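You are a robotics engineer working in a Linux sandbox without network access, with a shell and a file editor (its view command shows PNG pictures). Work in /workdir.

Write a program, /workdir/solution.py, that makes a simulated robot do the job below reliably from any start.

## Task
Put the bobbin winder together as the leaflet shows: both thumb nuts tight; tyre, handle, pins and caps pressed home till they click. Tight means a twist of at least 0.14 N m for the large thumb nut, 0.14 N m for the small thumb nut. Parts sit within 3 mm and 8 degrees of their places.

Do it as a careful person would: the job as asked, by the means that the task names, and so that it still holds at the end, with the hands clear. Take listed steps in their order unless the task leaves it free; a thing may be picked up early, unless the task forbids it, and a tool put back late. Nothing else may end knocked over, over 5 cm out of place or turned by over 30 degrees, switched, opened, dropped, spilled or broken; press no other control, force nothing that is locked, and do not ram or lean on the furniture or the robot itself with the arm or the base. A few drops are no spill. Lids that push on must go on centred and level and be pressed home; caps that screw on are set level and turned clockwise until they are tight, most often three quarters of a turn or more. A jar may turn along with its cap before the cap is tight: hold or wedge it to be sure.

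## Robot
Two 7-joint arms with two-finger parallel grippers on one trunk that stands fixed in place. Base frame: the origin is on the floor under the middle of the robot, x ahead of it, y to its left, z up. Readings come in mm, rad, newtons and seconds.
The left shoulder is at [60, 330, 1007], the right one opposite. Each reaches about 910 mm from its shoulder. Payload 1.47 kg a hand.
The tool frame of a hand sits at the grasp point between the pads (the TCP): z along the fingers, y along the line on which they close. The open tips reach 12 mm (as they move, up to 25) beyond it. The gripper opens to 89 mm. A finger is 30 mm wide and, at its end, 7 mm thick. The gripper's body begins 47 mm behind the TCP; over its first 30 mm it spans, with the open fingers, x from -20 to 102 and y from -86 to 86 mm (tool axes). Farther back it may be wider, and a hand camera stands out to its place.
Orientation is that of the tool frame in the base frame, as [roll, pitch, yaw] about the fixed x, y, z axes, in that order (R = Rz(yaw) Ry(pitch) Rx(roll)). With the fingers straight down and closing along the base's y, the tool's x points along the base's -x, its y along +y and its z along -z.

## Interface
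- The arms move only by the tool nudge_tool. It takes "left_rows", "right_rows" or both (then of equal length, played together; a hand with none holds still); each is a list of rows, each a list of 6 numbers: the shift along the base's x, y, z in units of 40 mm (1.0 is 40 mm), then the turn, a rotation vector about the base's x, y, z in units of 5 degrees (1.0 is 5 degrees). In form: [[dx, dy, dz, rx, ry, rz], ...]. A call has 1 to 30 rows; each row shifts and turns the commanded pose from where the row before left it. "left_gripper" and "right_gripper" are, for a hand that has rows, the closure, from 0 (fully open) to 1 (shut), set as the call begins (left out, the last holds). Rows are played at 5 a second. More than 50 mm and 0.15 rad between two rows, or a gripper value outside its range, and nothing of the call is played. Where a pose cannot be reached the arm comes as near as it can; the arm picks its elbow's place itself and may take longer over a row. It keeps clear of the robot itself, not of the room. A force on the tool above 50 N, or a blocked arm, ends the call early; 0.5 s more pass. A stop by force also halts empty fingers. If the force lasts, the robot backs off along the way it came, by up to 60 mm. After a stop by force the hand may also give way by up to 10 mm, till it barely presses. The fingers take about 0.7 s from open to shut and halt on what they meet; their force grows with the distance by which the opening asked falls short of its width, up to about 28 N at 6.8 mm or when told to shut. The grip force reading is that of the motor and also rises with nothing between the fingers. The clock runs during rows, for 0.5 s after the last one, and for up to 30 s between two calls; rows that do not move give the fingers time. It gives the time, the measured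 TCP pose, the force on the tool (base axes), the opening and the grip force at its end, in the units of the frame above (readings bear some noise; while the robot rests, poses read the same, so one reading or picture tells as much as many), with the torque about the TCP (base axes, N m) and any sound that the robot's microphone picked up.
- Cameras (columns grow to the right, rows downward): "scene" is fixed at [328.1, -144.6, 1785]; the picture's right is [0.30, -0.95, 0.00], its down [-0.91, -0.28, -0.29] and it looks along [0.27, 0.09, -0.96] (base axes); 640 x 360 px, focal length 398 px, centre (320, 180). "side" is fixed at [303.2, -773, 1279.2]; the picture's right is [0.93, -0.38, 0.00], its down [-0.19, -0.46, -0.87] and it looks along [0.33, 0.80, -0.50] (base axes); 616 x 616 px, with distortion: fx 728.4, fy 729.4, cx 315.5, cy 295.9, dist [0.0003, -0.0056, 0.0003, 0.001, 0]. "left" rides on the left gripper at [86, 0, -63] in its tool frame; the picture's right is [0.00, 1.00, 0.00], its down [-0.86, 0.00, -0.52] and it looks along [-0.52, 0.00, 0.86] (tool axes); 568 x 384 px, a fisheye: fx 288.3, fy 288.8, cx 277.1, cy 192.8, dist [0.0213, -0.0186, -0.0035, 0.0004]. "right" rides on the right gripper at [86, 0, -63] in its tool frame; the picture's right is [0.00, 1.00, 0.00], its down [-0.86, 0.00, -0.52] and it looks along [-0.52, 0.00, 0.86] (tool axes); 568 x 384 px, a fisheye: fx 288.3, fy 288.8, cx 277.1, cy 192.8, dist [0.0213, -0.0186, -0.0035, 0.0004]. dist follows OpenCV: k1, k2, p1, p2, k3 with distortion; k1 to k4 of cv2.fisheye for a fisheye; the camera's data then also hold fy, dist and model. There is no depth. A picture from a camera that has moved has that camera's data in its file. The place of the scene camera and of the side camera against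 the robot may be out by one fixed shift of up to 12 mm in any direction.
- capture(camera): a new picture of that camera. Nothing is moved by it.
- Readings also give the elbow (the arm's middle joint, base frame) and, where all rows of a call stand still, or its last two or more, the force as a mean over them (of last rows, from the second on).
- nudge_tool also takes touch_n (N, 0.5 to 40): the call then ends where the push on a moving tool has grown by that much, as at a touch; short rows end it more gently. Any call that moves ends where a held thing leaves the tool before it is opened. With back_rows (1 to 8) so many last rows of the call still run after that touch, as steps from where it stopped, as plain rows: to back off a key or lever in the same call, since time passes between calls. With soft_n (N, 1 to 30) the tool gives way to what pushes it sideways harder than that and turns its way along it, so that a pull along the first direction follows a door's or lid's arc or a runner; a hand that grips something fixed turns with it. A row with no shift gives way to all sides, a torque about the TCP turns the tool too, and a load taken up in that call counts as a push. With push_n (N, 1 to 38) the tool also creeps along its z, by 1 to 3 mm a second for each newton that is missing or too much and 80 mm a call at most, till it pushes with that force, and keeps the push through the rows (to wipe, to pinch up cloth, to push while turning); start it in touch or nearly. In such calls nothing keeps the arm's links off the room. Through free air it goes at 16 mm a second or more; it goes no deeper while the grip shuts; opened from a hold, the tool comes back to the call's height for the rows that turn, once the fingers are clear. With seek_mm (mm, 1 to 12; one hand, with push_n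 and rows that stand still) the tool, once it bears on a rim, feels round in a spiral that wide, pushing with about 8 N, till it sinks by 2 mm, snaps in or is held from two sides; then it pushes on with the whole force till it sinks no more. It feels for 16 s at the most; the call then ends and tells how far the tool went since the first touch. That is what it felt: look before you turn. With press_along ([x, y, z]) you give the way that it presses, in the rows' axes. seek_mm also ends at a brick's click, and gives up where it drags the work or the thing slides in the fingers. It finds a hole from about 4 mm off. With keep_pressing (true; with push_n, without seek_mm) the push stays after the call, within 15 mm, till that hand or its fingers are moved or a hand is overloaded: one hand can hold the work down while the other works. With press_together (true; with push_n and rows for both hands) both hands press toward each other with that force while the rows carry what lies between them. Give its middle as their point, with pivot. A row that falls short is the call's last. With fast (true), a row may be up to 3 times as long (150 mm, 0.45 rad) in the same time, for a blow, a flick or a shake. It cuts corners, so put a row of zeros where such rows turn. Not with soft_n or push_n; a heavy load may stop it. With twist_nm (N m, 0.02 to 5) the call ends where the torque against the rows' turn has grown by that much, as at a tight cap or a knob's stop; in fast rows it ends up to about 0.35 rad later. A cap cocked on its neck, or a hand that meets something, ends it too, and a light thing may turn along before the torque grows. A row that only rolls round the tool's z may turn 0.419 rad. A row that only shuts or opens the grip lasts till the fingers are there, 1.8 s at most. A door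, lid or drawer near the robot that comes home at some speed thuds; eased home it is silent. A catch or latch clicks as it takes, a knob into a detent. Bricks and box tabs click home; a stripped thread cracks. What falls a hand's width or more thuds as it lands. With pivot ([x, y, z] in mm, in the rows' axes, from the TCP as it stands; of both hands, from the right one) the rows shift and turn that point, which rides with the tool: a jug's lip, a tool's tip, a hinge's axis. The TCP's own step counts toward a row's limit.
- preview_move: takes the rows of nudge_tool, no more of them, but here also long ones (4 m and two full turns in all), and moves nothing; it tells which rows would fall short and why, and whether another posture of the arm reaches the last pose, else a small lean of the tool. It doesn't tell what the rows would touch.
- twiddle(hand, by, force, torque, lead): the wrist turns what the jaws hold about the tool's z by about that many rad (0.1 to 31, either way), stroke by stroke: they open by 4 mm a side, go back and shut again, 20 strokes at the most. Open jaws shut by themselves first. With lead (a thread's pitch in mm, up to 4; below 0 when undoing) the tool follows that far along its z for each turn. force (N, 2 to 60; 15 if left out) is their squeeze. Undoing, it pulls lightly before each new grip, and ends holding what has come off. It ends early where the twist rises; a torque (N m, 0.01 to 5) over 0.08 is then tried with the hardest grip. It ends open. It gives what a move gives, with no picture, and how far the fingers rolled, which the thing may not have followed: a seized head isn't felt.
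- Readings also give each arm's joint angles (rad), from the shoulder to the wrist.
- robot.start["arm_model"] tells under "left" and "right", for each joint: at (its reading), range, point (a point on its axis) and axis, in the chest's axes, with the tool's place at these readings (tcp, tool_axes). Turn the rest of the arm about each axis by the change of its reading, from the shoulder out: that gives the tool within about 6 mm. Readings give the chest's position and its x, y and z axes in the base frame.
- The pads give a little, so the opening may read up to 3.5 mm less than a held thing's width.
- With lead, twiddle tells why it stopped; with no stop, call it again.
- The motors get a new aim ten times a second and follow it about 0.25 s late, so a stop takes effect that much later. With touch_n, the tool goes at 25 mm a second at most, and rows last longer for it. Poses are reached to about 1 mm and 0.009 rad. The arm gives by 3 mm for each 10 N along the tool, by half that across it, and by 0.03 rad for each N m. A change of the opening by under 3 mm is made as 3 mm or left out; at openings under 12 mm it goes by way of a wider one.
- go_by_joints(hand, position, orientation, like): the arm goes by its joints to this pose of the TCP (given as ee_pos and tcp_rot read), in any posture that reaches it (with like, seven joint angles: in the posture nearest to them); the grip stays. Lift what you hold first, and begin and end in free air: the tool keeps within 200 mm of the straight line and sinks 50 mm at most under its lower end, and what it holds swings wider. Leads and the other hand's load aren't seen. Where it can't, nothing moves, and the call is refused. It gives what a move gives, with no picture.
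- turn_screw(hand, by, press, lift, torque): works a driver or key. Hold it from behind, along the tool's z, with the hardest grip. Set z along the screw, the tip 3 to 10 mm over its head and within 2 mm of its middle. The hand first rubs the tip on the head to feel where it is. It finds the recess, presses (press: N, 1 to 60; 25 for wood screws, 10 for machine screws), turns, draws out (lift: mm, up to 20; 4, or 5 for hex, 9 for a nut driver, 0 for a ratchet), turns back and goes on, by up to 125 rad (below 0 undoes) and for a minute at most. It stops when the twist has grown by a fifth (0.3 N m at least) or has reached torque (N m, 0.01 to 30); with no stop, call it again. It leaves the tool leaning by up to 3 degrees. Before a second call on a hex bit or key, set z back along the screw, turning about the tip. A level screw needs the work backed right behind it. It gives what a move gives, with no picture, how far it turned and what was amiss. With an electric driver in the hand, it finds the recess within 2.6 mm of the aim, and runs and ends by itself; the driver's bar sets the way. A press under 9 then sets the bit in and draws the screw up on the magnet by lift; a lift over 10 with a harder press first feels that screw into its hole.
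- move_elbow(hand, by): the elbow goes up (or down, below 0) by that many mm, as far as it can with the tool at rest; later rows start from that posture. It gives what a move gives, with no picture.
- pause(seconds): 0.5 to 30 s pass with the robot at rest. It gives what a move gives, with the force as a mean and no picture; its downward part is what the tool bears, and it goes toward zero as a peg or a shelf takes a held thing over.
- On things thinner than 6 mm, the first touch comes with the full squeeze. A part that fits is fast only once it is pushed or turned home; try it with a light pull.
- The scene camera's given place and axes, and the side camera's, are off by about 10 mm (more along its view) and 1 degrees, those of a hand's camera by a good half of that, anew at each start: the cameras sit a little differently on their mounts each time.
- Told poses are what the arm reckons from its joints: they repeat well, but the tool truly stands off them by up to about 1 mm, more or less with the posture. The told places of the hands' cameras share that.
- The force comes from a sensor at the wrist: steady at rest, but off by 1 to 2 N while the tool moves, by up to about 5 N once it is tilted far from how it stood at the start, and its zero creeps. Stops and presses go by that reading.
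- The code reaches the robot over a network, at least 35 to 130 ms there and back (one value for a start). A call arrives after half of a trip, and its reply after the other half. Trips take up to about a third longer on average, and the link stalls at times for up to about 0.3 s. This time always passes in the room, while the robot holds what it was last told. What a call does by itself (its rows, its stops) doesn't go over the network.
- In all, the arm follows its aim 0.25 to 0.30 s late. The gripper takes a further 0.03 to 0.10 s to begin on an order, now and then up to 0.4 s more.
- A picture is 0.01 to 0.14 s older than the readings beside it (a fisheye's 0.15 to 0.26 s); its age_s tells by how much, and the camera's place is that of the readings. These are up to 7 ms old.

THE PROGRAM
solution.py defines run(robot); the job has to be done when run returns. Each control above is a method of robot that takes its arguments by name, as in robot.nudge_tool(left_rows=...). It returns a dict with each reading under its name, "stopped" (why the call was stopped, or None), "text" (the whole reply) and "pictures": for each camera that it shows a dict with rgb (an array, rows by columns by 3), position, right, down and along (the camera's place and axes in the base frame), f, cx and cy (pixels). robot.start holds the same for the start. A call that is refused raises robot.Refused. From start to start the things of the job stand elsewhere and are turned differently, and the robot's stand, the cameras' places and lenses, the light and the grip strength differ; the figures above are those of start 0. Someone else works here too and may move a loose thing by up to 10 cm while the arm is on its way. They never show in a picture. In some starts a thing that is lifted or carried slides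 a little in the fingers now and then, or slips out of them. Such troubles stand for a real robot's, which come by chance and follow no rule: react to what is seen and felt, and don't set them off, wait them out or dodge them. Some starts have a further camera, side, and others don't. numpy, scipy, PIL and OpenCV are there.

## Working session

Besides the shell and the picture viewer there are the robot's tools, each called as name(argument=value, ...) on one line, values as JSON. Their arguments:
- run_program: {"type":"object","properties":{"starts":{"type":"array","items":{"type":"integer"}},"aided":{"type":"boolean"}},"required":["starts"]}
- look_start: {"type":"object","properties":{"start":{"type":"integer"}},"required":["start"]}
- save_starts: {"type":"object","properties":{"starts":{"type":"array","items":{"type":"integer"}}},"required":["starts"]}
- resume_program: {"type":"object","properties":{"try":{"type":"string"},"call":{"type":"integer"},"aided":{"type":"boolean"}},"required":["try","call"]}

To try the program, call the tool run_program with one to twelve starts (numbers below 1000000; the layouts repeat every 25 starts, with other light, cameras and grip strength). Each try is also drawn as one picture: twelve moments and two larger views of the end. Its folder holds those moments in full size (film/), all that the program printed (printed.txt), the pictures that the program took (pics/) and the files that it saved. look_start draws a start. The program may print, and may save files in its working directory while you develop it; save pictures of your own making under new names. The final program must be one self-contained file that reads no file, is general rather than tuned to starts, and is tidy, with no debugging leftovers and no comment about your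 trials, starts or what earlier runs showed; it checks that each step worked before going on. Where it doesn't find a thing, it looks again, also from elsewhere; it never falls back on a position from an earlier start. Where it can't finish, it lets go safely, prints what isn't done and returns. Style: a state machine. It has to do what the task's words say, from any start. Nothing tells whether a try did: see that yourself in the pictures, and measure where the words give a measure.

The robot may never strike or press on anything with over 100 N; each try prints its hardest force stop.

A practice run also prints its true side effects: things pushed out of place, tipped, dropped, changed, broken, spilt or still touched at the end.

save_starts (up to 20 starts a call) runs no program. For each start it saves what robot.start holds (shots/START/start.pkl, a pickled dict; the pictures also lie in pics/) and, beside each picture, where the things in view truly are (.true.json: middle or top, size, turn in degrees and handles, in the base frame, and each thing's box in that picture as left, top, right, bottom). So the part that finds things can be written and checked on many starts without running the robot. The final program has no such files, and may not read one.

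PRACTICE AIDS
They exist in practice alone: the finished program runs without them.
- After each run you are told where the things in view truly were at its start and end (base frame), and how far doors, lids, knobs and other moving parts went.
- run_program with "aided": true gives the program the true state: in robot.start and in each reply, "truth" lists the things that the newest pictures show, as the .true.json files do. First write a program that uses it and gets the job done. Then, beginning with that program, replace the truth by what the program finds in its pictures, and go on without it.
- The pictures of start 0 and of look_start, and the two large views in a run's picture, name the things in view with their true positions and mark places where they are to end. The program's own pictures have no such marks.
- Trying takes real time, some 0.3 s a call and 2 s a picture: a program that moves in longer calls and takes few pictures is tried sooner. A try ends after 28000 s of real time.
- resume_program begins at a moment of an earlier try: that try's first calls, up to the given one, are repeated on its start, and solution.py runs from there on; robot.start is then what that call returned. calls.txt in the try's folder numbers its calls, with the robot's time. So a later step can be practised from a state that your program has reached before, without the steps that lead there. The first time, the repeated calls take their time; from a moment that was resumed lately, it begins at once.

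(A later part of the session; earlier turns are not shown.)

```bash
cd /workdir; cat src/s70_plan.py
```

```text
from s60_arm import *
# ----------------------------------------------------------------------------
# Choosing a grip
# ----------------------------------------------------------------------------

LEANS = np.r_[0:61:5, 70:151:10]
DEPTHS = (-2.5, -1.5, -0.5, 0.5, 1.5, 2.25, 3, 3.75, 4.5, 6, 8, 11)
SPIN_STEP = 7.5
SPIN_ROTS = spin(np.radians(np.arange(0, 360, SPIN_STEP)), 2)
HOVER = 45.0
PRESS_START = 4.0
TIP_GAP = 0.6


@dataclass(eq=False)
class Grip:
    """The tool's pose in a part's own frame, with the jaws closing across the part's axis."""

    lean: float
    tool: Pose
    width: float
    cost: float = 0.0
    gaps: tuple = ((4.0, 0.0), (2.5, 1.0))  # room beside each open jaw, and what it costs to have so little


def covered(ends):
    """The length and the middle of what lies on the pad of a stretch (two points, across the pad and from its tip)."""
    low, high = 0.0, 1.0
    for a, b, least, most in zip(ends[0], ends[1], (3 - PAD_HALF, 0.5), (PAD_HALF - 3, PAD_LENGTH - 8)):
        first, second = sorted((bound - a) / (b - a + 1e-9) for bound in (least, most))
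        low, high = max(low, first), min(high, second)
    return max(high - low, 0) * norm(ends[1] - ends[0]), ends[0] + (low + high) / 2 * (ends[1] - ends[0])


@cache
def grips_of(kind):
    """The ways in which the pads can lie on this kind of part; the dearest ones pinch it short of its middle."""
    shape, grips = kind.shape, []
    band = np.array(kind.band) - shape.height / 2
    radius = np.hypot(*shape.skin[:, :2].T)
    width = 2 * radius[(shape.skin[:, 2] > band[0] + 0.05) & (shape.skin[:, 2] < band[1] - 0.05)].max()
    proud = shape.skin[np.abs(shape.skin[:, 1]) > width / 2 + 0.4][::3]
    tip = tip_reach(width)
    for lean, aside, depth in itertools.product(np.unique(np.r_[LEANS, -LEANS]), range(-16, 17, 4), DEPTHS):
        rot = hand_frame(0, lean)
        tool = Pose(UP * band.mean() - rot @ [aside, 0, tip - depth], rot)
        others = tool.into(proud)
        if np.any((np.abs(others[:, 0]) < PAD_HALF + 1.5) & (others[:, 2] < tip + 1.5)):
            continue
        for short, cost in ((0.0, 0.0), (0.16 * width, 4.0))[:1 + (60 <= abs(lean) <= 130)]:
            ends = tool.into(band[:, None] * UP - short * np.sign(lean) * level(0))
            hold, middle = covered(np.c_[ends[:, 0], tip - ends[:, 2]])
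            if hold >= min(2.0, 0.7 * np.ptp(band)):
                cost += 4 * max(1 - hold / min(np.ptp(band), 12), 0) ** 2 + (middle[0] / 16) ** 2 + (middle[0] / 11) ** 4
                grips.append(Grip(lean, tool, width, cost + 4 * np.exp(-middle[1] / 2.0)))
                break
    return grips


@cache
def presses_of(kind):
    """Poses with the lower edge of the finger tips a little above the middle of the face that takes the push."""
    height, width = kind.push_face
    point = UP * (height - kind.shape.height / 2 + PRESS_START)
    frames = [(lean, hand_frame(0, lean)) for lean in range(-40, 41, 5)]
    return [Grip(lean, Pose(point - rot @ [-PAD_HALF * np.sign(lean), 0, tip_reach(width)], rot), width,
                 gaps=((0.0, 0.0),)) for lean, rot in frames]


@dataclass(eq=False)
class Stance:
    """A pose of the tool at a body, how wide the jaws may open there, and how far round the body it may be turned."""

    arm: Arm
    body: Body
    grip: Grip
    pose: Pose
    opening: float
    cost: float
    sweep: float = 0.0


class Stances:
    """All ways to set an arm's hand round any of some bodies: a row for each grip, a column for each body and spin.

    `costs` begins as an estimate that is never too high; `settle` brings an entry nearer to its true cost.
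    """

    TIP_KEYS = np.array([[x, y, 0] for x in (-PAD_HALF, 0, PAD_HALF) for y in (0, 9.5)])
    HAND_KEYS = np.r_[box_corners((101,), (-20, 20), (-71,)), box_corners((-26,), (-52, 0, 52), (-47,)), [[-59, 0, -84]]]

    def __init__(self, arm, room, relief, bodies, grips, extras):
        self.arm, self.room, self.relief, self.bodies, self.grips = arm, room, relief, bodies, grips
        self.frames = np.concatenate([np.array([*across(body.axis), body.axis]).T @ SPIN_ROTS for body in bodies])
        self.centres = np.repeat([body.centre for body in bodies], len(SPIN_ROTS), 0)
        self.grip_costs = np.array([grip.cost for grip in grips])
        self.leans = np.array([grip.lean for grip in grips])
        self.costs = np.full((len(grips), len(self.frames)), np.inf, np.float32)
        for lean in np.unique(self.leans):
            self._estimate(np.flatnonzero(self.leans == lean))
        self.costs += extras
        self.reached, self.settled, self.own = set(), {}, {}

    def _estimate(self, rows):
        """Costs for some grips of one lean, from the tool's tilt, the arm's stretch and a few points of the hand."""
        grip, joints = self.grips[rows[0]], self.arm.joints
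        rots = self.frames @ grip.tool.rot
        cols = np.flatnonzero((rots[:, 2, 2] < -cosd(62)) & (np.abs(rots[:, 2, 1]) < 0.6)
                              & (joints.stretch(self.centres + self.frames @ grip.tool.p, rots) < joints.SPAN + 25))
        rots = rots[cols]
        places = self.centres[cols] + np.einsum('cij,gj->gci', self.frames[cols], [self.grips[row].tool.p for row in rows])
        stretch = np.maximum(*(joints.stretch(places + UP * up, rots) for up in (0, HOVER)))
        keys = self.TIP_KEYS + [0, grip.width / 2, tip_reach(grip.width)]
        keys = np.r_[keys, keys * [1, -1, 1], self.HAND_KEYS] @ rots.transpose(0, 2, 1)
        free = self.relief.gap(places.astype(np.float32)[:, :, None] + keys.astype(np.float32), 1) > TIP_GAP
        costs = (np.degrees(np.arccos(np.minimum(-rots[:, 2, 2], 1))) / 35) ** 2 + (rots[:, 2, 1] / 0.25) ** 2
        costs = costs + (np.maximum(stretch - joints.SPAN + 25, 0) / 18) ** 2
        self.costs[np.ix_(rows, cols)] = np.where(free & (stretch < joints.SPAN), costs, np.inf)

    def settle(self, row, col):
        grip, body = self.grips[row], self.bodies[col // len(SPIN_ROTS)]
        pose = Pose(self.centres[col], self.frames[col]) @ grip.tool
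        if (grip.lean, col) not in self.reached:
            self.reached.add((grip.lean, col))
            strain = max(self.arm.posture(pose.shifted(UP * up), self.room)[1] for up in (0, HOVER + 20))
            self.costs[self.leans == grip.lean, col] += 0.4 * strain
        else:
            opening, cost = self._fit_hand(pose, grip, body)
            self.costs[row, col] += cost
            self.settled[row, col] = Stance(self.arm, body, grip, pose, opening, float(self.costs[row, col]))

    def best(self, row, limit=np.inf):
        """The cheapest stance with this grip, or None."""
        while self.costs[row].min() < limit:
            col = int(self.costs[row].argmin())
            if (row, col) in self.settled:
                return self.settled[row, col]
            self.settle(row, col)
        return None

    def best_sweep(self, steps):
        """The cheapest stance from which the hand can turn clockwise by so many steps, or None."""
        spans = (np.arange(len(SPIN_ROTS))[:, None] - np.arange(steps + 1)) % len(SPIN_ROTS)
        totals = self.costs[:, spans].max(2) + self.grip_costs[:, None]
        while np.isfinite(totals.min()):
            row, start = np.unravel_index(totals.argmin(), totals.shape)
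            cols = spans[start]
            open_cols = [col for col in cols if (row, col) not in self.settled]
            if not open_cols:
                opening = min(self.settled[row, col].opening for col in cols)
                return replace(self.settled[row, start], opening=opening, cost=totals[row, start], sweep=steps * SPIN_STEP)
            self.settle(row, max(open_cols, key=lambda col: self.costs[row, col]))
            totals[row] = self.costs[row, spans].max(1) + self.grip_costs[row]
        return None

    def _fit_hand(self, pose, grip, body):
        """The best opening for coming straight down round the body, and a cost for how tight that is."""
        if body not in self.own:
            self.own[body] = Relief(body.centre, 150, 0).add_points(body.points())
        own, relief = self.own[body], self.relief
        shut = pose.out(hand_points(grip.width)[0])
        for gap, cost in grip.gaps:
            fingers, rest = (pose.out(points) for points in hand_points(grip.width + 2 * gap))
            swept = np.r_[fingers, shut]
            if (relief.gap(swept, 1) > TIP_GAP and relief.gap(rest, 6) > 4
                    and own.gap(fingers, 1) > 0.5 and own.gap(rest, 3) > 2):
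                cost += 1.5 * (relief.gap(swept, 2) < TIP_GAP) + 0.8 * (relief.gap(swept, 4) < TIP_GAP)
                cost += 0.4 * (relief.gap(swept, 1) < 1.4) + 1.0 * (relief.gap(rest, 12) < 9)
                return grip.width + 2 * gap, cost
        return grip.width, np.inf


@dataclass(eq=False)
class Carry:
    """A plan to take a body and set it down elsewhere, with the same grip."""

    take: Stance
    put: Stance
    cost: float


def best_carry(takes, puts, limit):
    """A grip that serves at both ends and costs little, or None; the longer the search, the less choosy it gets."""
    bounds = takes.grip_costs + takes.costs.min(1) + (puts.costs.min(1) if puts else 0)
    best = None
    for count, row in enumerate(np.argsort(bounds)):
        if bounds[row] + 0.015 * count >= limit:
            break
        spare = limit - takes.grip_costs[row]
        take = takes.best(row, spare - (puts.costs[row].min() if puts else 0))
        put = take and (puts.best(row, spare - take.cost) if puts else replace(take, cost=0))
        if put:
            limit = takes.grip_costs[row] + take.cost + put.cost
            best = Carry(take, put, limit)
    return best


def cheapest(plans):
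    return min((plan for plan in plans if plan), key=lambda plan: plan.cost, default=None)


# ----------------------------------------------------------------------------
# Planning the moves
# ----------------------------------------------------------------------------


def layings(kind, spot, tilts, step=30):
    """The part on this spot, at these tilts and in all headings."""
    axes = [level(yaw) * sind(tilt) + UP * cosd(tilt)
            for tilt in tilts for yaw in range(0, 360 if 0 < tilt < 180 else 1, step)]
    return [Body(kind.shape, spot + UP * kind.shape.depth(axis), axis, kind) for axis in axes]


def standings(kind, spot):
    """Poses on this spot from which the part comes to stand when it is let go, each with a cost."""
    bodies = layings(kind, spot, [0, min(0.55 * kind.shape.tipping, 35)], 45)
    return {body: 0.0 if body is bodies[0] else 3.0 for body in bodies}


def topplings(kind, spot):
    """Poses on or just over this spot from which an overturned part comes to lie on its side, each with a cost."""
    side = min(kind.shape.rests, key=lambda tilt: abs(tilt - 90))
    return {replace(body, centre=body.centre + UP * drop): short / 5 + drop / 2 for short in (0, 5, 10)
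            for body in layings(kind, spot, [side + short], 45) for drop in (0, 2.5, 5)}


class Planner:
    """Plans for one body in the room as it is now. After misses some noise in the costs makes it try other ways."""

    FAIR, WORST = 8.0, 24.0     # costs of a carry
    AIM = unit([-0.36, 0.0, 0.93])

    def __init__(self, arms, room, body, misses=0):
        self.arms, self.room, self.body = arms, room, body
        random = np.random.default_rng(misses)
        self.noise = lambda *size: random.uniform(0, min(0.8 * misses, 2.5), size)

    def stances(self, options, grips=None, without=()):
        """For each arm, the stances round any of these bodies (a dict that gives a cost for each)."""
        bodies, grips = list(options), grips or grips_of(self.body.kind)
        relief = self.room.relief(bodies[0].centre, without=[self.body, *without])
        extras = np.repeat(list(options.values()), len(SPIN_ROTS))
        extras = extras + self.noise(len(extras)) + self.noise(len(grips), 1)
        return [Stances(arm, self.room, relief, bodies, grips, extras) for arm in self.arms]

    def takes(self, body, without=()):
        both_ways = body.kind.reversible and body.axis[2] < 0.5
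        return self.stances(dict.fromkeys([body, replace(body, axis=-body.axis)][:1 + both_ways], 0), without=without)

    def carry(self, takes, puts, limit=WORST):
        best = None
        for take, put in sorted(zip(takes, puts), key=lambda pair: pair[0].costs.min()):
            best = best_carry(take, put, best.cost if best else limit) or best
        return best

    def grasp_cost(self, without=()):
        """What it costs just to get hold of the body."""
        plan = self.carry(self.takes(self.body, without), [None] * len(self.arms))
        return plan.cost if plan else self.WORST

    def free_spots(self):
        """Level places on the table or on a board with room all round, the handiest first."""
        room = self.room
        relief = room.relief(room.base.p - [100, 0, 0], np.array([200, 450]), [self.body])
        grid = ground_grid(*zip(relief.corner, relief.corner + relief.heights.shape), 0, 1)
        grid[..., 2] = relief.heights
        rough = cv2.morphologyEx(relief.heights, cv2.MORPH_GRADIENT, disc_kernel(1)) > 0.5
        rough |= (relief.heights > room.table + BOARD_THICK + 0.5) | (grid[..., 0] < room.front + 25)
        spare = ndimage.distance_transform_edt(np.pad(~rough, 1))[1:-1, 1:-1] - self.body.shape.size
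        costs = np.maximum(35 - spare, 0) / 8 + np.abs(grid[..., 0] - room.front - 100) / 60
        costs += np.abs(grid[..., 1] - room.base.p[1]) / 250
        costs[spare < 6] = np.inf
        for _ in range(3):
            if np.isfinite(costs.min()):
                spot = grid[np.unravel_index(costs.argmin(), costs.shape)]
                costs[np.linalg.norm(grid - spot, axis=2) < 90] = np.inf
                yield spot

    def first_carry(self, goal):
        """The carry to the goal, or else to a place on the table from which the part gets there better; or None.

        A part that can stand is stood up first, since only then its axis is known well enough.
        """
        body, takes = self.body, self.takes(self.body)
        if not self.carry(takes, [None] * len(takes)):
            return None
        if angle(body.axis, UP) > 135:
            plans = (self.carry(takes, self.stances(topplings(body.kind, spot))) for spot in self.free_spots())
            return next(filter(None, plans), None) or self.aside()
        stand_up = body.shape.rests[0] == 0 and angle(body.axis, UP) > 4
        puts = None if stand_up else self.stances({goal: 0})
        direct = puts and self.carry(takes, puts, self.FAIR)
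        if direct:
            return direct
        for spot in self.free_spots():
            aims = self.stances(standings(body.kind, spot)) if stand_up else puts
            direct = self.carry(takes, aims)
            if direct and direct.cost < self.FAIR + 2 * stand_up:
                return direct
            plan = self._by_way_of(spot, takes, aims, direct.cost - 2 if direct else self.WORST) or direct
            if plan:
                return plan
        return self.carry(takes, self.stances({goal: 0})) or self.aside()

    def _by_way_of(self, spot, takes, aims, limit):
        """The first of two carries that lead to the aims by way of the spot, each cheaper than the limit."""
        stops = layings(self.body.kind, spot, [tilt for tilt in self.body.shape.rests if tilt < 135])
        onward = {stop: self.carry(self.takes(stop), aims, min(limit, 14)) for stop in stops}
        least = min((plan.cost for plan in onward.values() if plan), default=None)
        if least is None:
            return None
        stops = {stop: plan.cost - least for stop, plan in onward.items() if plan and plan.cost < least + 2.5}
        return self.carry(takes, self.stances(stops), limit)

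    def restings(self, spot, drops=(0,)):
        """All poses in which the part may be left on this spot; the nearer to upright and to the ground, the cheaper."""
        return {replace(body, centre=body.centre + UP * drop): angle(body.axis, UP) / 25 + drop
                for body in layings(self.body.kind, spot, self.body.shape.rests, 45) for drop in drops}

    def aside(self):
        """A carry that only takes the part to a free spot, or None."""
        takes = self.takes(self.body)
        plans = (self.carry(takes, self.stances(self.restings(spot)), self.WORST + 8) for spot in self.free_spots())
        return next(filter(None, plans), None)

    def put_down(self, arm):
        """A stance that sets the body, as the arm holds it, on a free spot; or None."""
        held = arm.held
        grips = [Grip(0, Pose(held.centre, np.array([*across(held.axis), held.axis]).T).inverse(), arm.width)]
        plans = (self.stances(self.restings(spot, (0, 2, 5)), grips)[self.arms.index(arm)].best(0)
                 for spot in self.free_spots())
        return next(filter(None, plans), None)

    def _coaxial(self):
        return [other for other in self.room.mounted() if norm((other.centre - self.body.centre)[:2]) < 2]

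    def press(self):
        """A stance for pressing on the body with the finger tips, or None."""
        options = self.stances({self.body: 0}, presses_of(self.body.kind), self._coaxial())
        return cheapest(stances.best(row) for stances in options for row in range(len(stances.grips)))

    def squeeze(self, shift):
        """A stance whose jaws take in the body, though it has this shift, and close along that; or None."""
        gaps = ((norm(shift) + 3, 0.0),)
        options = self.stances({self.body: 0}, [replace(grip, gaps=gaps) for grip in grips_of(self.body.kind)])
        for stances in options:
            stances.costs[:, np.abs(stances.frames[:, :, 1] @ unit(shift)) < cosd(20)] = np.inf
        plan = self.carry(options, [None] * len(options))
        return plan and plan.take

    def sweep(self, wanted):
        """A stance from which the body can be turned clockwise, as far as wanted if that can be; or None."""
        above = [other for other in self._coaxial() if other.centre[2] > self.body.centre[2]]
        grips = [grip for grip in grips_of(self.body.kind) if abs(grip.lean) <= 35 and grip.cost < 3]
        options, steps = self.stances({self.body: 0}, grips, above), int(np.ceil(wanted / SPIN_STEP))
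        plans = [stances.best_sweep(count) for stances in options for count in {min(steps, n) for n in (14, 10, 6, 3)}]
        return cheapest(plan and replace(plan, cost=plan.cost - plan.sweep / 15) for plan in plans)

    def viewpoints(self, arm):
        """Two poses from which the arm's camera sees the body closely, aslant, and from different sides."""
        body, room = self.body, self.room
        relief, others = room.relief(body.centre), room.relief(body.centre, without=[body, *self._coaxial()])
        cloud, options = np.concatenate(hand_points(0))[::3], []
        for aside, lean, roll in itertools.product(range(-60, 61, 30), (5, 20, 35, 50), range(-140, 141, 70)):
            rot = hand_frame(arm.joints.azimuth(body.centre) + aside, lean, roll)
            pose, sight = aimed(body.centre, rot, 135 + 0.7 * body.shape.size, self.AIM), rot @ self.AIM
            lift = max(18 - relief.gap(pose.out(cloud), 8), 0)
            pose = pose.shifted(-sight * lift / max(abs(sight[2]), 0.3))
            if lift < 60 and relief.gap(pose.out(cloud), 8) > 12:
                hidden = others.gap(body.centre - sight * np.arange(body.shape.radius + 4, 120.0)[:, None], 3) < 0
                cost = 0.4 * arm.posture(pose, room)[1] + ((angle(sight, -UP) - 40) / 14) ** 2 + lift / 15 + 3 * hidden
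                options.append((cost + abs(roll) / 140 + self.noise(), pose, sight))
        options = [option for option in options if np.isfinite(option[0])]
        pairs = [(a[0] + b[0] + (max(60 - angle(a[2], b[2]), 0) / 12) ** 2, a[1], b[1])
                 for a, b in itertools.combinations(options, 2)]
        return list(min(pairs, key=lambda pair: pair[0])[1:]) if pairs else []
```

```bash
cd /workdir; cat src/s25_parts.py; cat runs/036_start28/out.txt | cut -c1-220 | head -150
```

```text
from s20_shape import *
# ----------------------------------------------------------------------------
# The kit
# ----------------------------------------------------------------------------


class Colour(Enum):
    """The logarithms of red and of blue over green, against the black of the base, and how much they vary."""

    STEEL = (0.0, -0.02, 0.14)
    CREAM = (-0.02, -0.06, 0.12)
    DARK = (-0.05, 0.07, 0.19)
    BRASS = (0.22, -0.75, 0.25)
    RED = (0.98, -0.04, 0.28)
    ORANGE = (0.52, -0.29, 0.13)
    BEECH = (0.40, -0.34, 0.11)
    BOARD = (0.25, -0.26, 0.13)
    GREEN = (-0.73, -0.41, 0.25)
    BLUE = (-0.24, 0.61, 0.25)

    def likeness(self, hue):
        return np.exp(-0.5 * ((hue - np.float32(self.value[:2])) ** 2).sum(-1) / self.value[2] ** 2)


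@dataclass(eq=False)
class Kind:
    """A kind of part: its shape, the stretch of its height that may be gripped, and its colours."""

    name: str
    shape: Shape
    band: tuple
    colours: tuple
    reversible: bool = False
    push_face: tuple = None     # height of the face that is pressed, and the opening of the jaws for it
    stem: float = 0.0           # width of a stem above that face, by which the jaws keep the part upright


def mirrored(half, height):
    """A profile whose upper half mirrors this lower half."""
    return Shape(half + [(r, height - z) for r, z in reversed(half)])


def rod(radius, height, chamfer):
    return Shape([(0, 0), (radius, 0), (radius, height - chamfer), (radius - chamfer, height), (0, height)])


def tube(bore, radius, height):
    return mirrored([(bore, 0), (radius, 0)], height)


SPACER = Kind('spacer', tube(4.3, 9.9, 10), (0.7, 9.3), (Colour.BRASS,), True)
SPINDLE = Kind('bobbin spindle', Shape([(4.4, 0), (13, 0), (13, 2), (10, 2), (10, 19.7), (8.5, 21.2), (2.4, 21.2),
                                        (2.4, 42.2), (1.7, 43), (0, 43), (0, 17), (4.4, 17)]), (4, 19.7), (Colour.STEEL,))
TYRE = Kind('rubber tyre', mirrored([(10.1, 0), (13.8, 0), (15, 2.2)], 9), (2.2, 6.8), (Colour.ORANGE,), True, (9, 22))
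WHEEL = Kind('drive wheel', Shape([(4.2, 0), (10, 0), (10, 1), (44, 1), (45, 2), (45, 11), (44, 12), (14.8, 12),
                                   (14.8, 24), (4.2, 24)]), (14, 24), (Colour.RED,))
LARGE_NUT = Kind('large thumb nut', Shape([(3.8, 0), (8, 0), (8, 4), (12.9, 4), (12.9, 14), (3.8, 14)]),
                 (4, 14), (Colour.STEEL,))
HANDLE = Kind('crank handle', Shape([(2.8, 0), (8, 0), (8, 13.5), (9, 26), (8, 33), (4, 36), (0, 36), (0, 15),
                                     (2.8, 15)]), (17, 31), (Colour.BEECH,), False, (36, 0))
DISC = Kind('tension disc', mirrored([(3.6, 0), (6, 0), (13, 1.3)], 5), (1.3, 3.7), (Colour.STEEL,), True)
SPRING = Kind('tension spring', tube(4.7, 6.5, 12), (0, 12), (Colour.DARK,), True)
SMALL_NUT = Kind('small thumb nut', Shape([(3.1, 0), (7, 0), (7, 3.3), (10.8, 3.3), (10.8, 13), (3.1, 13)]),
                 (3.3, 13), (Colour.BRASS,))
SPOOL_PIN = Kind('spool pin', Shape([(0, 0), (1.8, 0), (2.5, 0.8), (2.5, 12), (11, 12), (11, 22), (2.5, 22),
                                     (2.5, 78), (1.7, 79), (0, 79)]), (12, 22), (Colour.STEEL,), False, (22, 14), 5)
GUIDE = Kind('thread guide', Shape([(0, 0), (1.5, 0), (2.2, 0.8), (2.2, 11.7), (7, 11.7), (7, 26.7), (2.8, 29.2),
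                                    (2.8, 33.7), (4, 33.7), (7, 36.2), (4.8, 40.2), (7, 44.2), (4.5, 47.7),
                                    (0, 47.7)]), (11.7, 26.7), (Colour.BRASS, Colour.CREAM), False, (47.7, 0))
FELT = Kind('felt pad', tube(3.9, 16.8, 4), (0, 4), (Colour.GREEN,), True)
BOBBIN = Kind('brass bobbin', mirrored([(2.9, 0), (10, 0), (10, 0.8), (3.7, 0.8)], 12), (0, 12), (Colour.BRASS,), True)
SPOOL = Kind('cotton spool', mirrored([(3.4, 0), (14.1, 0), (14.1, 3.2), (13.1, 3.2)], 43), (28, 43),
             (Colour.CREAM, Colour.BRASS), True)
BOBBIN_CAP = Kind('bobbin cap', Shape([(2.6, 0), (8, 0), (8, 11.7), (5, 15), (0, 15), (0, 10), (2.6, 10)]),
                  (0, 11.7), (Colour.BLUE,), False, (15, 0))
SPOOL_CAP = Kind('spool cap', Shape([(2.6, 0), (13.1, 0), (13.1, 10.4), (0, 10.4), (0, 8), (2.6, 8)]),
                 (0, 10.4), (Colour.CREAM,), False, (10.4, 0))

CRANK_PIN = rod(2.5, 14, 0.7)
CRANK_RADIUS = 33.0
WHEEL_FACE = 12.0

# What stands on the base, in the frame of its top.
WHEEL_POST, SPINDLE_POST, TENSION_POST = (0.0, -60.0), (0.1, 0.6), (-32.0, 58.0)
GUIDE_SOCKET, SPOOL_SOCKET = (40.0, 40.0), (30.0, 92.0)
CRANK_HEADING = -90.0
CRANK_POST = tuple(WHEEL_POST + CRANK_RADIUS * level(CRANK_HEADING)[:2])
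FIXTURES = {
    WHEEL_POST: rod(4, 47.2, 1.2),
    SPINDLE_POST: rod(4, 25.6, 1.2),
    TENSION_POST: Shape([(0, 0), (8.8, 0), (8.8, 10), (3, 10), (3, 42.4), (2.1, 43.4), (0, 43.4)]),
    GUIDE_SOCKET: Shape([(2.6, 0), (7, 0), (7, 11.6), (6.4, 12.2), (2.6, 12.2)]),
    SPOOL_SOCKET: Shape([(3.1, 0), (9, 0), (9, 11.5), (8.4, 12.1), (3.1, 12.1)]),
}


class Finish(Enum):
    REST = auto()
    CLICK = auto()
    SCREW = auto()


@dataclass(eq=False)
class Step:
    """Where a part goes: the heights of its foot over the base as it first meets its place, and when it is home."""

    kind: Kind
    post: tuple
    entry: float
    seat: float
    finish: Finish = Finish.REST
    pitch: float = 0.0


LEAFLET = (
    Step(SPACER, SPINDLE_POST, 25.6, 0),
    Step(SPACER, WHEEL_POST, 47.2, 0),
    Step(SPINDLE, SPINDLE_POST, 25.6, 10),
    Step(TYRE, SPINDLE_POST, 31.2, 12.3, Finish.CLICK),
    Step(WHEEL, WHEEL_POST, 47.2, 10),
    Step(LARGE_NUT, WHEEL_POST, 47.2, 34, Finish.SCREW, 1.25),
    Step(HANDLE, CRANK_POST, 36, 22, Finish.CLICK),
    Step(DISC, TENSION_POST, 43.4, 10),
    Step(DISC, TENSION_POST, 43.4, 15),
    Step(SPRING, TENSION_POST, 43.4, 20),
    Step(SMALL_NUT, TENSION_POST, 43.4, 32, Finish.SCREW, 1.0),
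    Step(SPOOL_PIN, SPOOL_SOCKET, 12.1, 0, Finish.CLICK),
    Step(GUIDE, GUIDE_SOCKET, 12.2, 0.5, Finish.CLICK),
    Step(FELT, SPOOL_SOCKET, 79, 22),
    Step(BOBBIN, SPINDLE_POST, 53, 31.2),
    Step(SPOOL, SPOOL_SOCKET, 79, 26),
    Step(BOBBIN_CAP, SPINDLE_POST, 53, 43.2, Finish.CLICK),
    Step(SPOOL_CAP, SPOOL_SOCKET, 79, 69, Finish.CLICK),
)
KINDS = tuple(dict.fromkeys(step.kind for step in LEAFLET))  #DEV
VERIFY #1333 cotton spool t=0 cpu=0
    #1335 tcp [ 29.1  92.8 135.8] F [-0.6  1.  -0.5] w 0.0  
   base 56 [737.1   90.14 755.82] 0.05
   on post [(0.8, 2, 0.64, 0.71), (0.8, 2, 0.64, 0.71)]
   tip [ 1.15 -1.43 -0.11] 0.33
   felt [(2.2, 0.11, -15, 0.14), (10.5, 0.36, 5, 0.59)]
CENTRE_FELT #1342 cotton spool t=1895 cpu=1
  squeeze [l l10 to19 y0 top o61 c2.4]
   base 61 [737.    90.23 755.82] 0.09
    #1350 tcp [26.2 91.4 47.4] F [-0.2  1.1 -0.4] w 61.2 {'touch_n': 6} 
    #1351 tcp [26.7 91.6 42.5] F [-0.4  0.6 -0.3] w 61.2 {'touch_n': 4} 
    #1352 tcp [26.2 84.7 44.9] F [-0.8 -4.8  1.6] w 40.0  
Setback in CENTRE_FELT: the fingers did not get hold of the felt pad
RECOVER #1352 cotton spool t=1914 cpu=2
VERIFY #1356 cotton spool t=1920 cpu=2
    #1357 tcp [-336.   390.5  266. ] F [ 0.   0.5 -0.8] w 0.0  
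   base 60 [737.26  90.4  755.82] 0.03
   on post [(0.7, 2, 0.64, 0.67), (0.7, 2, 0.64, 0.67)]
   tip [ 0.43 -0.82  0.  ] 0.43
   felt [(0.9, 0.07, -19, 0.33), (9.0, 0.52, 16, 0.58)]
CENTRE_FELT #1365 cotton spool t=1930 cpu=3
  squeeze [l l10 to27 y0 top o58 c2.8]
   base 63 [737.09  90.41 755.82] 0.08
    #1373 tcp [26.7 91.1 49.3] F [-0.5  0.8 -0.6] w 58.0 {'touch_n': 6} 
    #1374 tcp [26.5 91.4 44.2] F [-0.8  0.6 -0.5] w 58.0 {'touch_n': 4} 
    #1375 tcp [26.9 84.9 46.2] F [ 0.8 -4.1  0. ] w 39.2  
Setback in CENTRE_FELT: the fingers did not get hold of the felt pad
RECOVER #1375 cotton spool t=1948 cpu=3
VERIFY #1379 cotton spool t=1954 cpu=4
    #1380 tcp [-336.3  389.9  266.3] F [-0.3  1.  -0.1] w 0.0  
   base 36 [737.09  90.41 755.82] 0.08
   on post [(0.4, 2, 0.67, 0.7), (0.4, 2, 0.67, 0.7)]
   tip [-1.03  1.52  0.21] 0.40
   felt [(3.1, 0.19, -8, 0.5), (9.1, 0.54, 15, 0.68)]
CENTRE_FELT #1389 cotton spool t=1968 cpu=4
  squeeze [l l10 to12 y0 top o58 c2.9]
   base 52 [737.2   90.43 755.82] 0.12
    #1396 tcp [23.8 91.8 47.3] F [ 0.1  0.6 -0.5] w 58.0 {'touch_n': 6} 
    #1397 tcp [22.6 92.2 41.6] F [-0.2  0.8 -0.7] w 58.0 {'touch_n': 4} 
    #1398 tcp [22.3 85.2 43.1] F [-0.2 -4.5  1.3] w 38.5  
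Setback in CENTRE_FELT: the fingers did not get hold of the felt pad
RECOVER #1398 cotton spool t=1985 cpu=5
VERIFY #1402 cotton spool t=1991 cpu=5
    #1403 tcp [-336.3  390.6  266.3] F [-0.2  0.5 -0.5] w 0.0  
   base 54 [737.27  90.3  755.82] 0.1
   on post [(0.5, 3, 0.66, 0.68), (0.5, 3, 0.66, 0.68)]
   tip [-0.89  2.84  0.07] 0.38
   felt [(2.6, 0.21, -6, 0.44), (9.5, 0.55, 16, 0.62)]
Fitted: cotton spool
INSPECT #1412 bobbin cap t=2005 cpu=6
    #1414 tcp [-337.5 -570.2  265.8] F [ 0.3 -0.6 -0.3] w 0.0  
   seen bobbin cap [ 671.9 -160.1  755.5] moved [-0.1  0.3  0.2] tilt 0 hd -1 m 0.73 c 0.66 bobbin_cap:45
PLAN #1424 bobbin cap t=2021 cpu=6
PICK #1424 bobbin cap t=2021 cpu=7
  carry 3.1 grip 1.7 [l l25 to24 y0 top o24 c0.9] [l l25 to-3 y0 top o24 c0.5]
   hover [ 0.24 -0.13 -0.  ] 0.58 29
    #1432 tcp [ -68.6 -249.9   28.2] F [-0.1  0.5 -0.4] w 24.1 {'touch_n': 6} 
    #1433 tcp [ -67.2 -249.5   23.5] F [-0.3  0.9 -0.6] w 24.1 {'touch_n': 4} 
    #1434 tcp [ -67.3 -249.6   23.6] F [-0.2  0.7 -0.3] w 15.5  
FIT #1435 bobbin cap t=2040 cpu=7
   base 83 [737.04  89.99 755.82] 0.13
   held [ 0.33 -0.19  0.01] 0.3 m 0.59 slid [ 0.27 -0.15 -0.28] 1.1 m 0.61
    #1443 foot [-0.4  0.6 48.2] F [-0.1  0.6 -0.2] w 15.5 {'touch_n': 4} 
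    #1444 foot [ 0.   0.5 45.7] F [-0.1  1.   0.4] w 15.5 {'touch_n': 4} stopped in row 8 (left hand): TOUCH
    #1446 foot [ 0.4  0.8 45.5] F [-1.2  0.8  6. ] w 15.5  
    #1447 foot [ 0.3  0.8 45.4] F [-0.2  1.   9.5] w 15.5  
    #1448 foot [ 0.3  0.7 45.4] F [-0.1  0.8 13.4] w 15.5  
    #1449 foot [ 0.6  1.  45.2] F [-0.6  0.4 17.4] w 15.5  
    #1450 foot [ 0.6  1.  45.1] F [-0.3  0.8 21.4] w 15.5  
    #1451 foot [ 0.7  1.1 45. ] F [-0.5  0.7 23.8] w 15.1  
VERIFY #1454 bobbin cap t=2062 cpu=8
    #1455 tcp [ -2.3   1.8 121.3] F [-0.2  0.9 -0.6] w 0.0  
   base 64 [737.1   89.6  755.82] 0.05
   on post [(2.6, 0, 0.58, 0.64), (2.7, 0, 0.58, 0.64)]
PRESS #1462 bobbin cap t=2070 cpu=9
  press [l l15 to-3 y0 top o0 c0.2]
   base 88 [736.95  90.19 755.82] 0.12
    #1467 tcp [ 8.4 -2.3 93.5] F [-0.4  1.  -0.6] w 0.0 {'touch_n': 6} 
    #1468 tcp [ 9.  -2.8 87.9] F [-0.4  1.   0.8] w 0.0 {'touch_n': 4} stopped in row 11 (left hand): TOUCH
    #1470 tcp [ 8.5 -2.6 87.7] F [0.5 0.3 5.8] w 0.0  
    #1471 tcp [ 8.8 -2.8 87.5] F [-0.1  0.7  9.6] w 0.0  
    #1472 tcp [ 8.2 -2.8 87.5] F [ 0.4  0.7 13.4] w 0.0  
    #1473 tcp [ 8.9 -2.9 87.2] F [-0.4  1.1 17.1] w 0.0  
    #1474 tcp [ 8.4 -2.7 87.2] F [ 0.3  0.4 20.9] w 0.0  
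    #1475 tcp [ 8.9 -3.1 86.4] F [ 1.8  0.1 23.3] w 0.0  
    #1476 tcp [ 9.4 -3.  86.2] F [ 0.7  0.6 23.4] w 0.0  
    #1477 tcp [ 9.3 -3.3 85.7] F [ 1.5  0.8 26.8] w 0.0  
    #1478 tcp [ 9.2 -3.2 85.7] F [ 0.9  0.4 31.8] w 0.0  
    #1479 tcp [ 9.3 -2.9 86. ] F [-0.7  0.8  2.2] w 0.0  stopped in row 2 (left hand): the arm was blocked
VERIFY #1480 bobbin cap t=2094 cpu=9
   base 57 [737.    89.95 755.82] 0.07
   on post [(0.3, 0, 0.58, 0.63), (0.6, 3, 0.61, 0.62)]
PRESS #1489 bobbin cap t=2102 cpu=10
  press [l l15 to-3 y0 top o0 c0.2]
   base 89 [736.99  90.28 755.82] 0.11
    #1494 tcp [ 8.3 -3.1 91. ] F [-0.2  0.9 -0.4] w 0.0 {'touch_n': 6} 
    #1495 tcp [ 9.5 -3.2 86.5] F [-0.2  0.9  1. ] w 0.0 {'touch_n': 4} stopped in row 9 (left hand): TOUCH
    #1497 tcp [ 8.4 -3.3 86.3] F [0.3 0.8 6.1] w 0.0  
    #1498 tcp [ 9.  -3.3 86.2] F [0.4 0.1 9.9] w 0.0  
    #1499 tcp [ 9.  -3.5 86.1] F [-0.1  0.2 13.8] w 0.0  
    #1500 tcp [ 8.4 -3.7 86.2] F [ 0.9  0.2 16.8] w 0.0  
    #1501 tcp [ 8.4 -3.2 85.4] F [ 0.2 -0.2 20.6] w 0.0  heard: snap 
VERIFY #1503 bobbin cap t=2122 cpu=11
   base 67 [737.1   89.72 755.82] 0.05
   on post [(1.4, 0, 0.58, 0.63), (1.5, 0, 0.59, 0.63)]
Fitted: bobbin cap
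INSPECT #1510 spool cap t=2129 cpu=12
   seen spool cap [670.2 376.2 753.2] moved [ 0.  -0.1  0.3] tilt 0 hd 5 m 0.77 c 0.80 spool_cap:58
PLAN #1522 spool cap t=2141 cpu=12
PICK #1522 spool cap t=2141 cpu=13
  carry 1.6 grip 1.1 [l l10 to3 y-0 top o34 c0.5] [l l10 to-3 y0 top o34 c0.1]
   hover [0.04 0.22 0.05] 0.70 49
    #1528 tcp [-66.6 286.4  26.2] F [-0.4  1.1  0.1] w 33.8 {'touch_n': 6} 
    #1529 tcp [-66.4 286.6  20.9] F [ 0.1  1.2 -0.2] w 33.8 {'touch_n': 4} 
    #1530 tcp [-66.6 286.9  20.5] F [-0.2  1.5 -0.4] w 25.6  
FIT #1531 spool cap t=2154 cpu=13
   base 55 [737.14  90.03 755.82] 0.1
   held [-0.56 -0.03 -0.11] 0.3 m 0.63 slid [-1.21  0.13 -1.07] 0.2 m 0.61
    #1538 foot [29.  94.5 74.3] F [-0.1  1.  -0.3] w 25.6 {'touch_n': 4} 
    #1540 foot [30.4 91.9 71.6] F [-0.1  1.7  0.8] w 25.6 {'touch_n': 4} stopped in row 8 (left hand): TOUCH
    #1542 foot [30.6 92.2 71.5] F [-0.5  0.7  5.8] w 25.6  
    #1543 foot [29.9 92.4 71.4] F [0.6 1.1 9.6] w 25.6  
    #1544 foot [30.4 92.2 71.3] F [-0.3  0.6 13.6] w 25.6  
    #1545 foot [30.2 92.1 70.6] F [-0.2  1.4 16.8] w 25.6  
    #1546 foot [29.8 91.9 70.6] F [ 0.5  0.9 19.7] w 25.6  
    #1547 foot [29.5 92.  68.2] F [-0.1  0.6 22. ] w 25.6  
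    #1548 foot [28.8 92.2 65.5] F [ 0.7  0.7 22. ] w 25.2  
VERIFY #1551 spool cap t=2179 cpu=14
    #1552 tcp [ 28.3  92.6 137.9] F [-0.3  0.7  0.1] w 0.0  
   base 56 [737.05  89.97 755.82] 0.07
   on post [(1.9, 1, 0.73, 0.83), (2.0, 1, 0.74, 0.83)]
PRESS #1559 spool cap t=2188 cpu=14
  press [l l15 to-3 y0 top o0 c0.2]
   base 61 [737.34  90.25 755.82] 0.1
    #1564 tcp [ 38.6  89.5 113.8] F [-0.1  0.9 -0.1] w 0.0 {'touch_n': 6} 
    #1565 tcp [ 39.1  89.4 111.5] F [-0.2  1.   0.9] w 0.0 {'touch_n': 4} stopped in row 8 (left hand): TOUCH
    #1567 tcp [ 38.7  89.4 111.3] F [-0.2  0.6  6.4] w 0.0  
    #1568 tcp [ 38.7  89.6 111.1] F [0.2 0.8 9.7] w 0.0  
    #1569 tcp [ 39.2  89.6 110.6] F [ 0.1  0.4 13.4] w 0.0  
    #1570 tcp [ 38.8  89.6 110.5] F [ 0.   0.6 17.2] w 0.0  
    #1571 tcp [ 39.5  89.8 109.9] F [ 1.3 -0.1 19.9] w 0.0  
    #1572 tcp [ 39.   89.4 109.5] F [ 1.   0.2 23.1] w 0.0  heard: snap 
VERIFY #1574 spool cap t=2208 cpu=15
   base 56 [737.17  90.04 755.82] 0.07
   on post [(0.9, 1, 0.67, 0.84), (0.9, 2, 0.68, 0.83)]
   tip [-1.42  2.34 -0.04] 0.01
   felt [(2.2, 0.22, -5, 0.41), (10.0, 0.66, 22, 0.64)]
CENTRE_FELT #1580 spool cap t=2214 cpu=16
  squeeze [l l10 to12 y0 top o60 c0.9]
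   base 47 [737.09  90.17 755.82] 0.1
```

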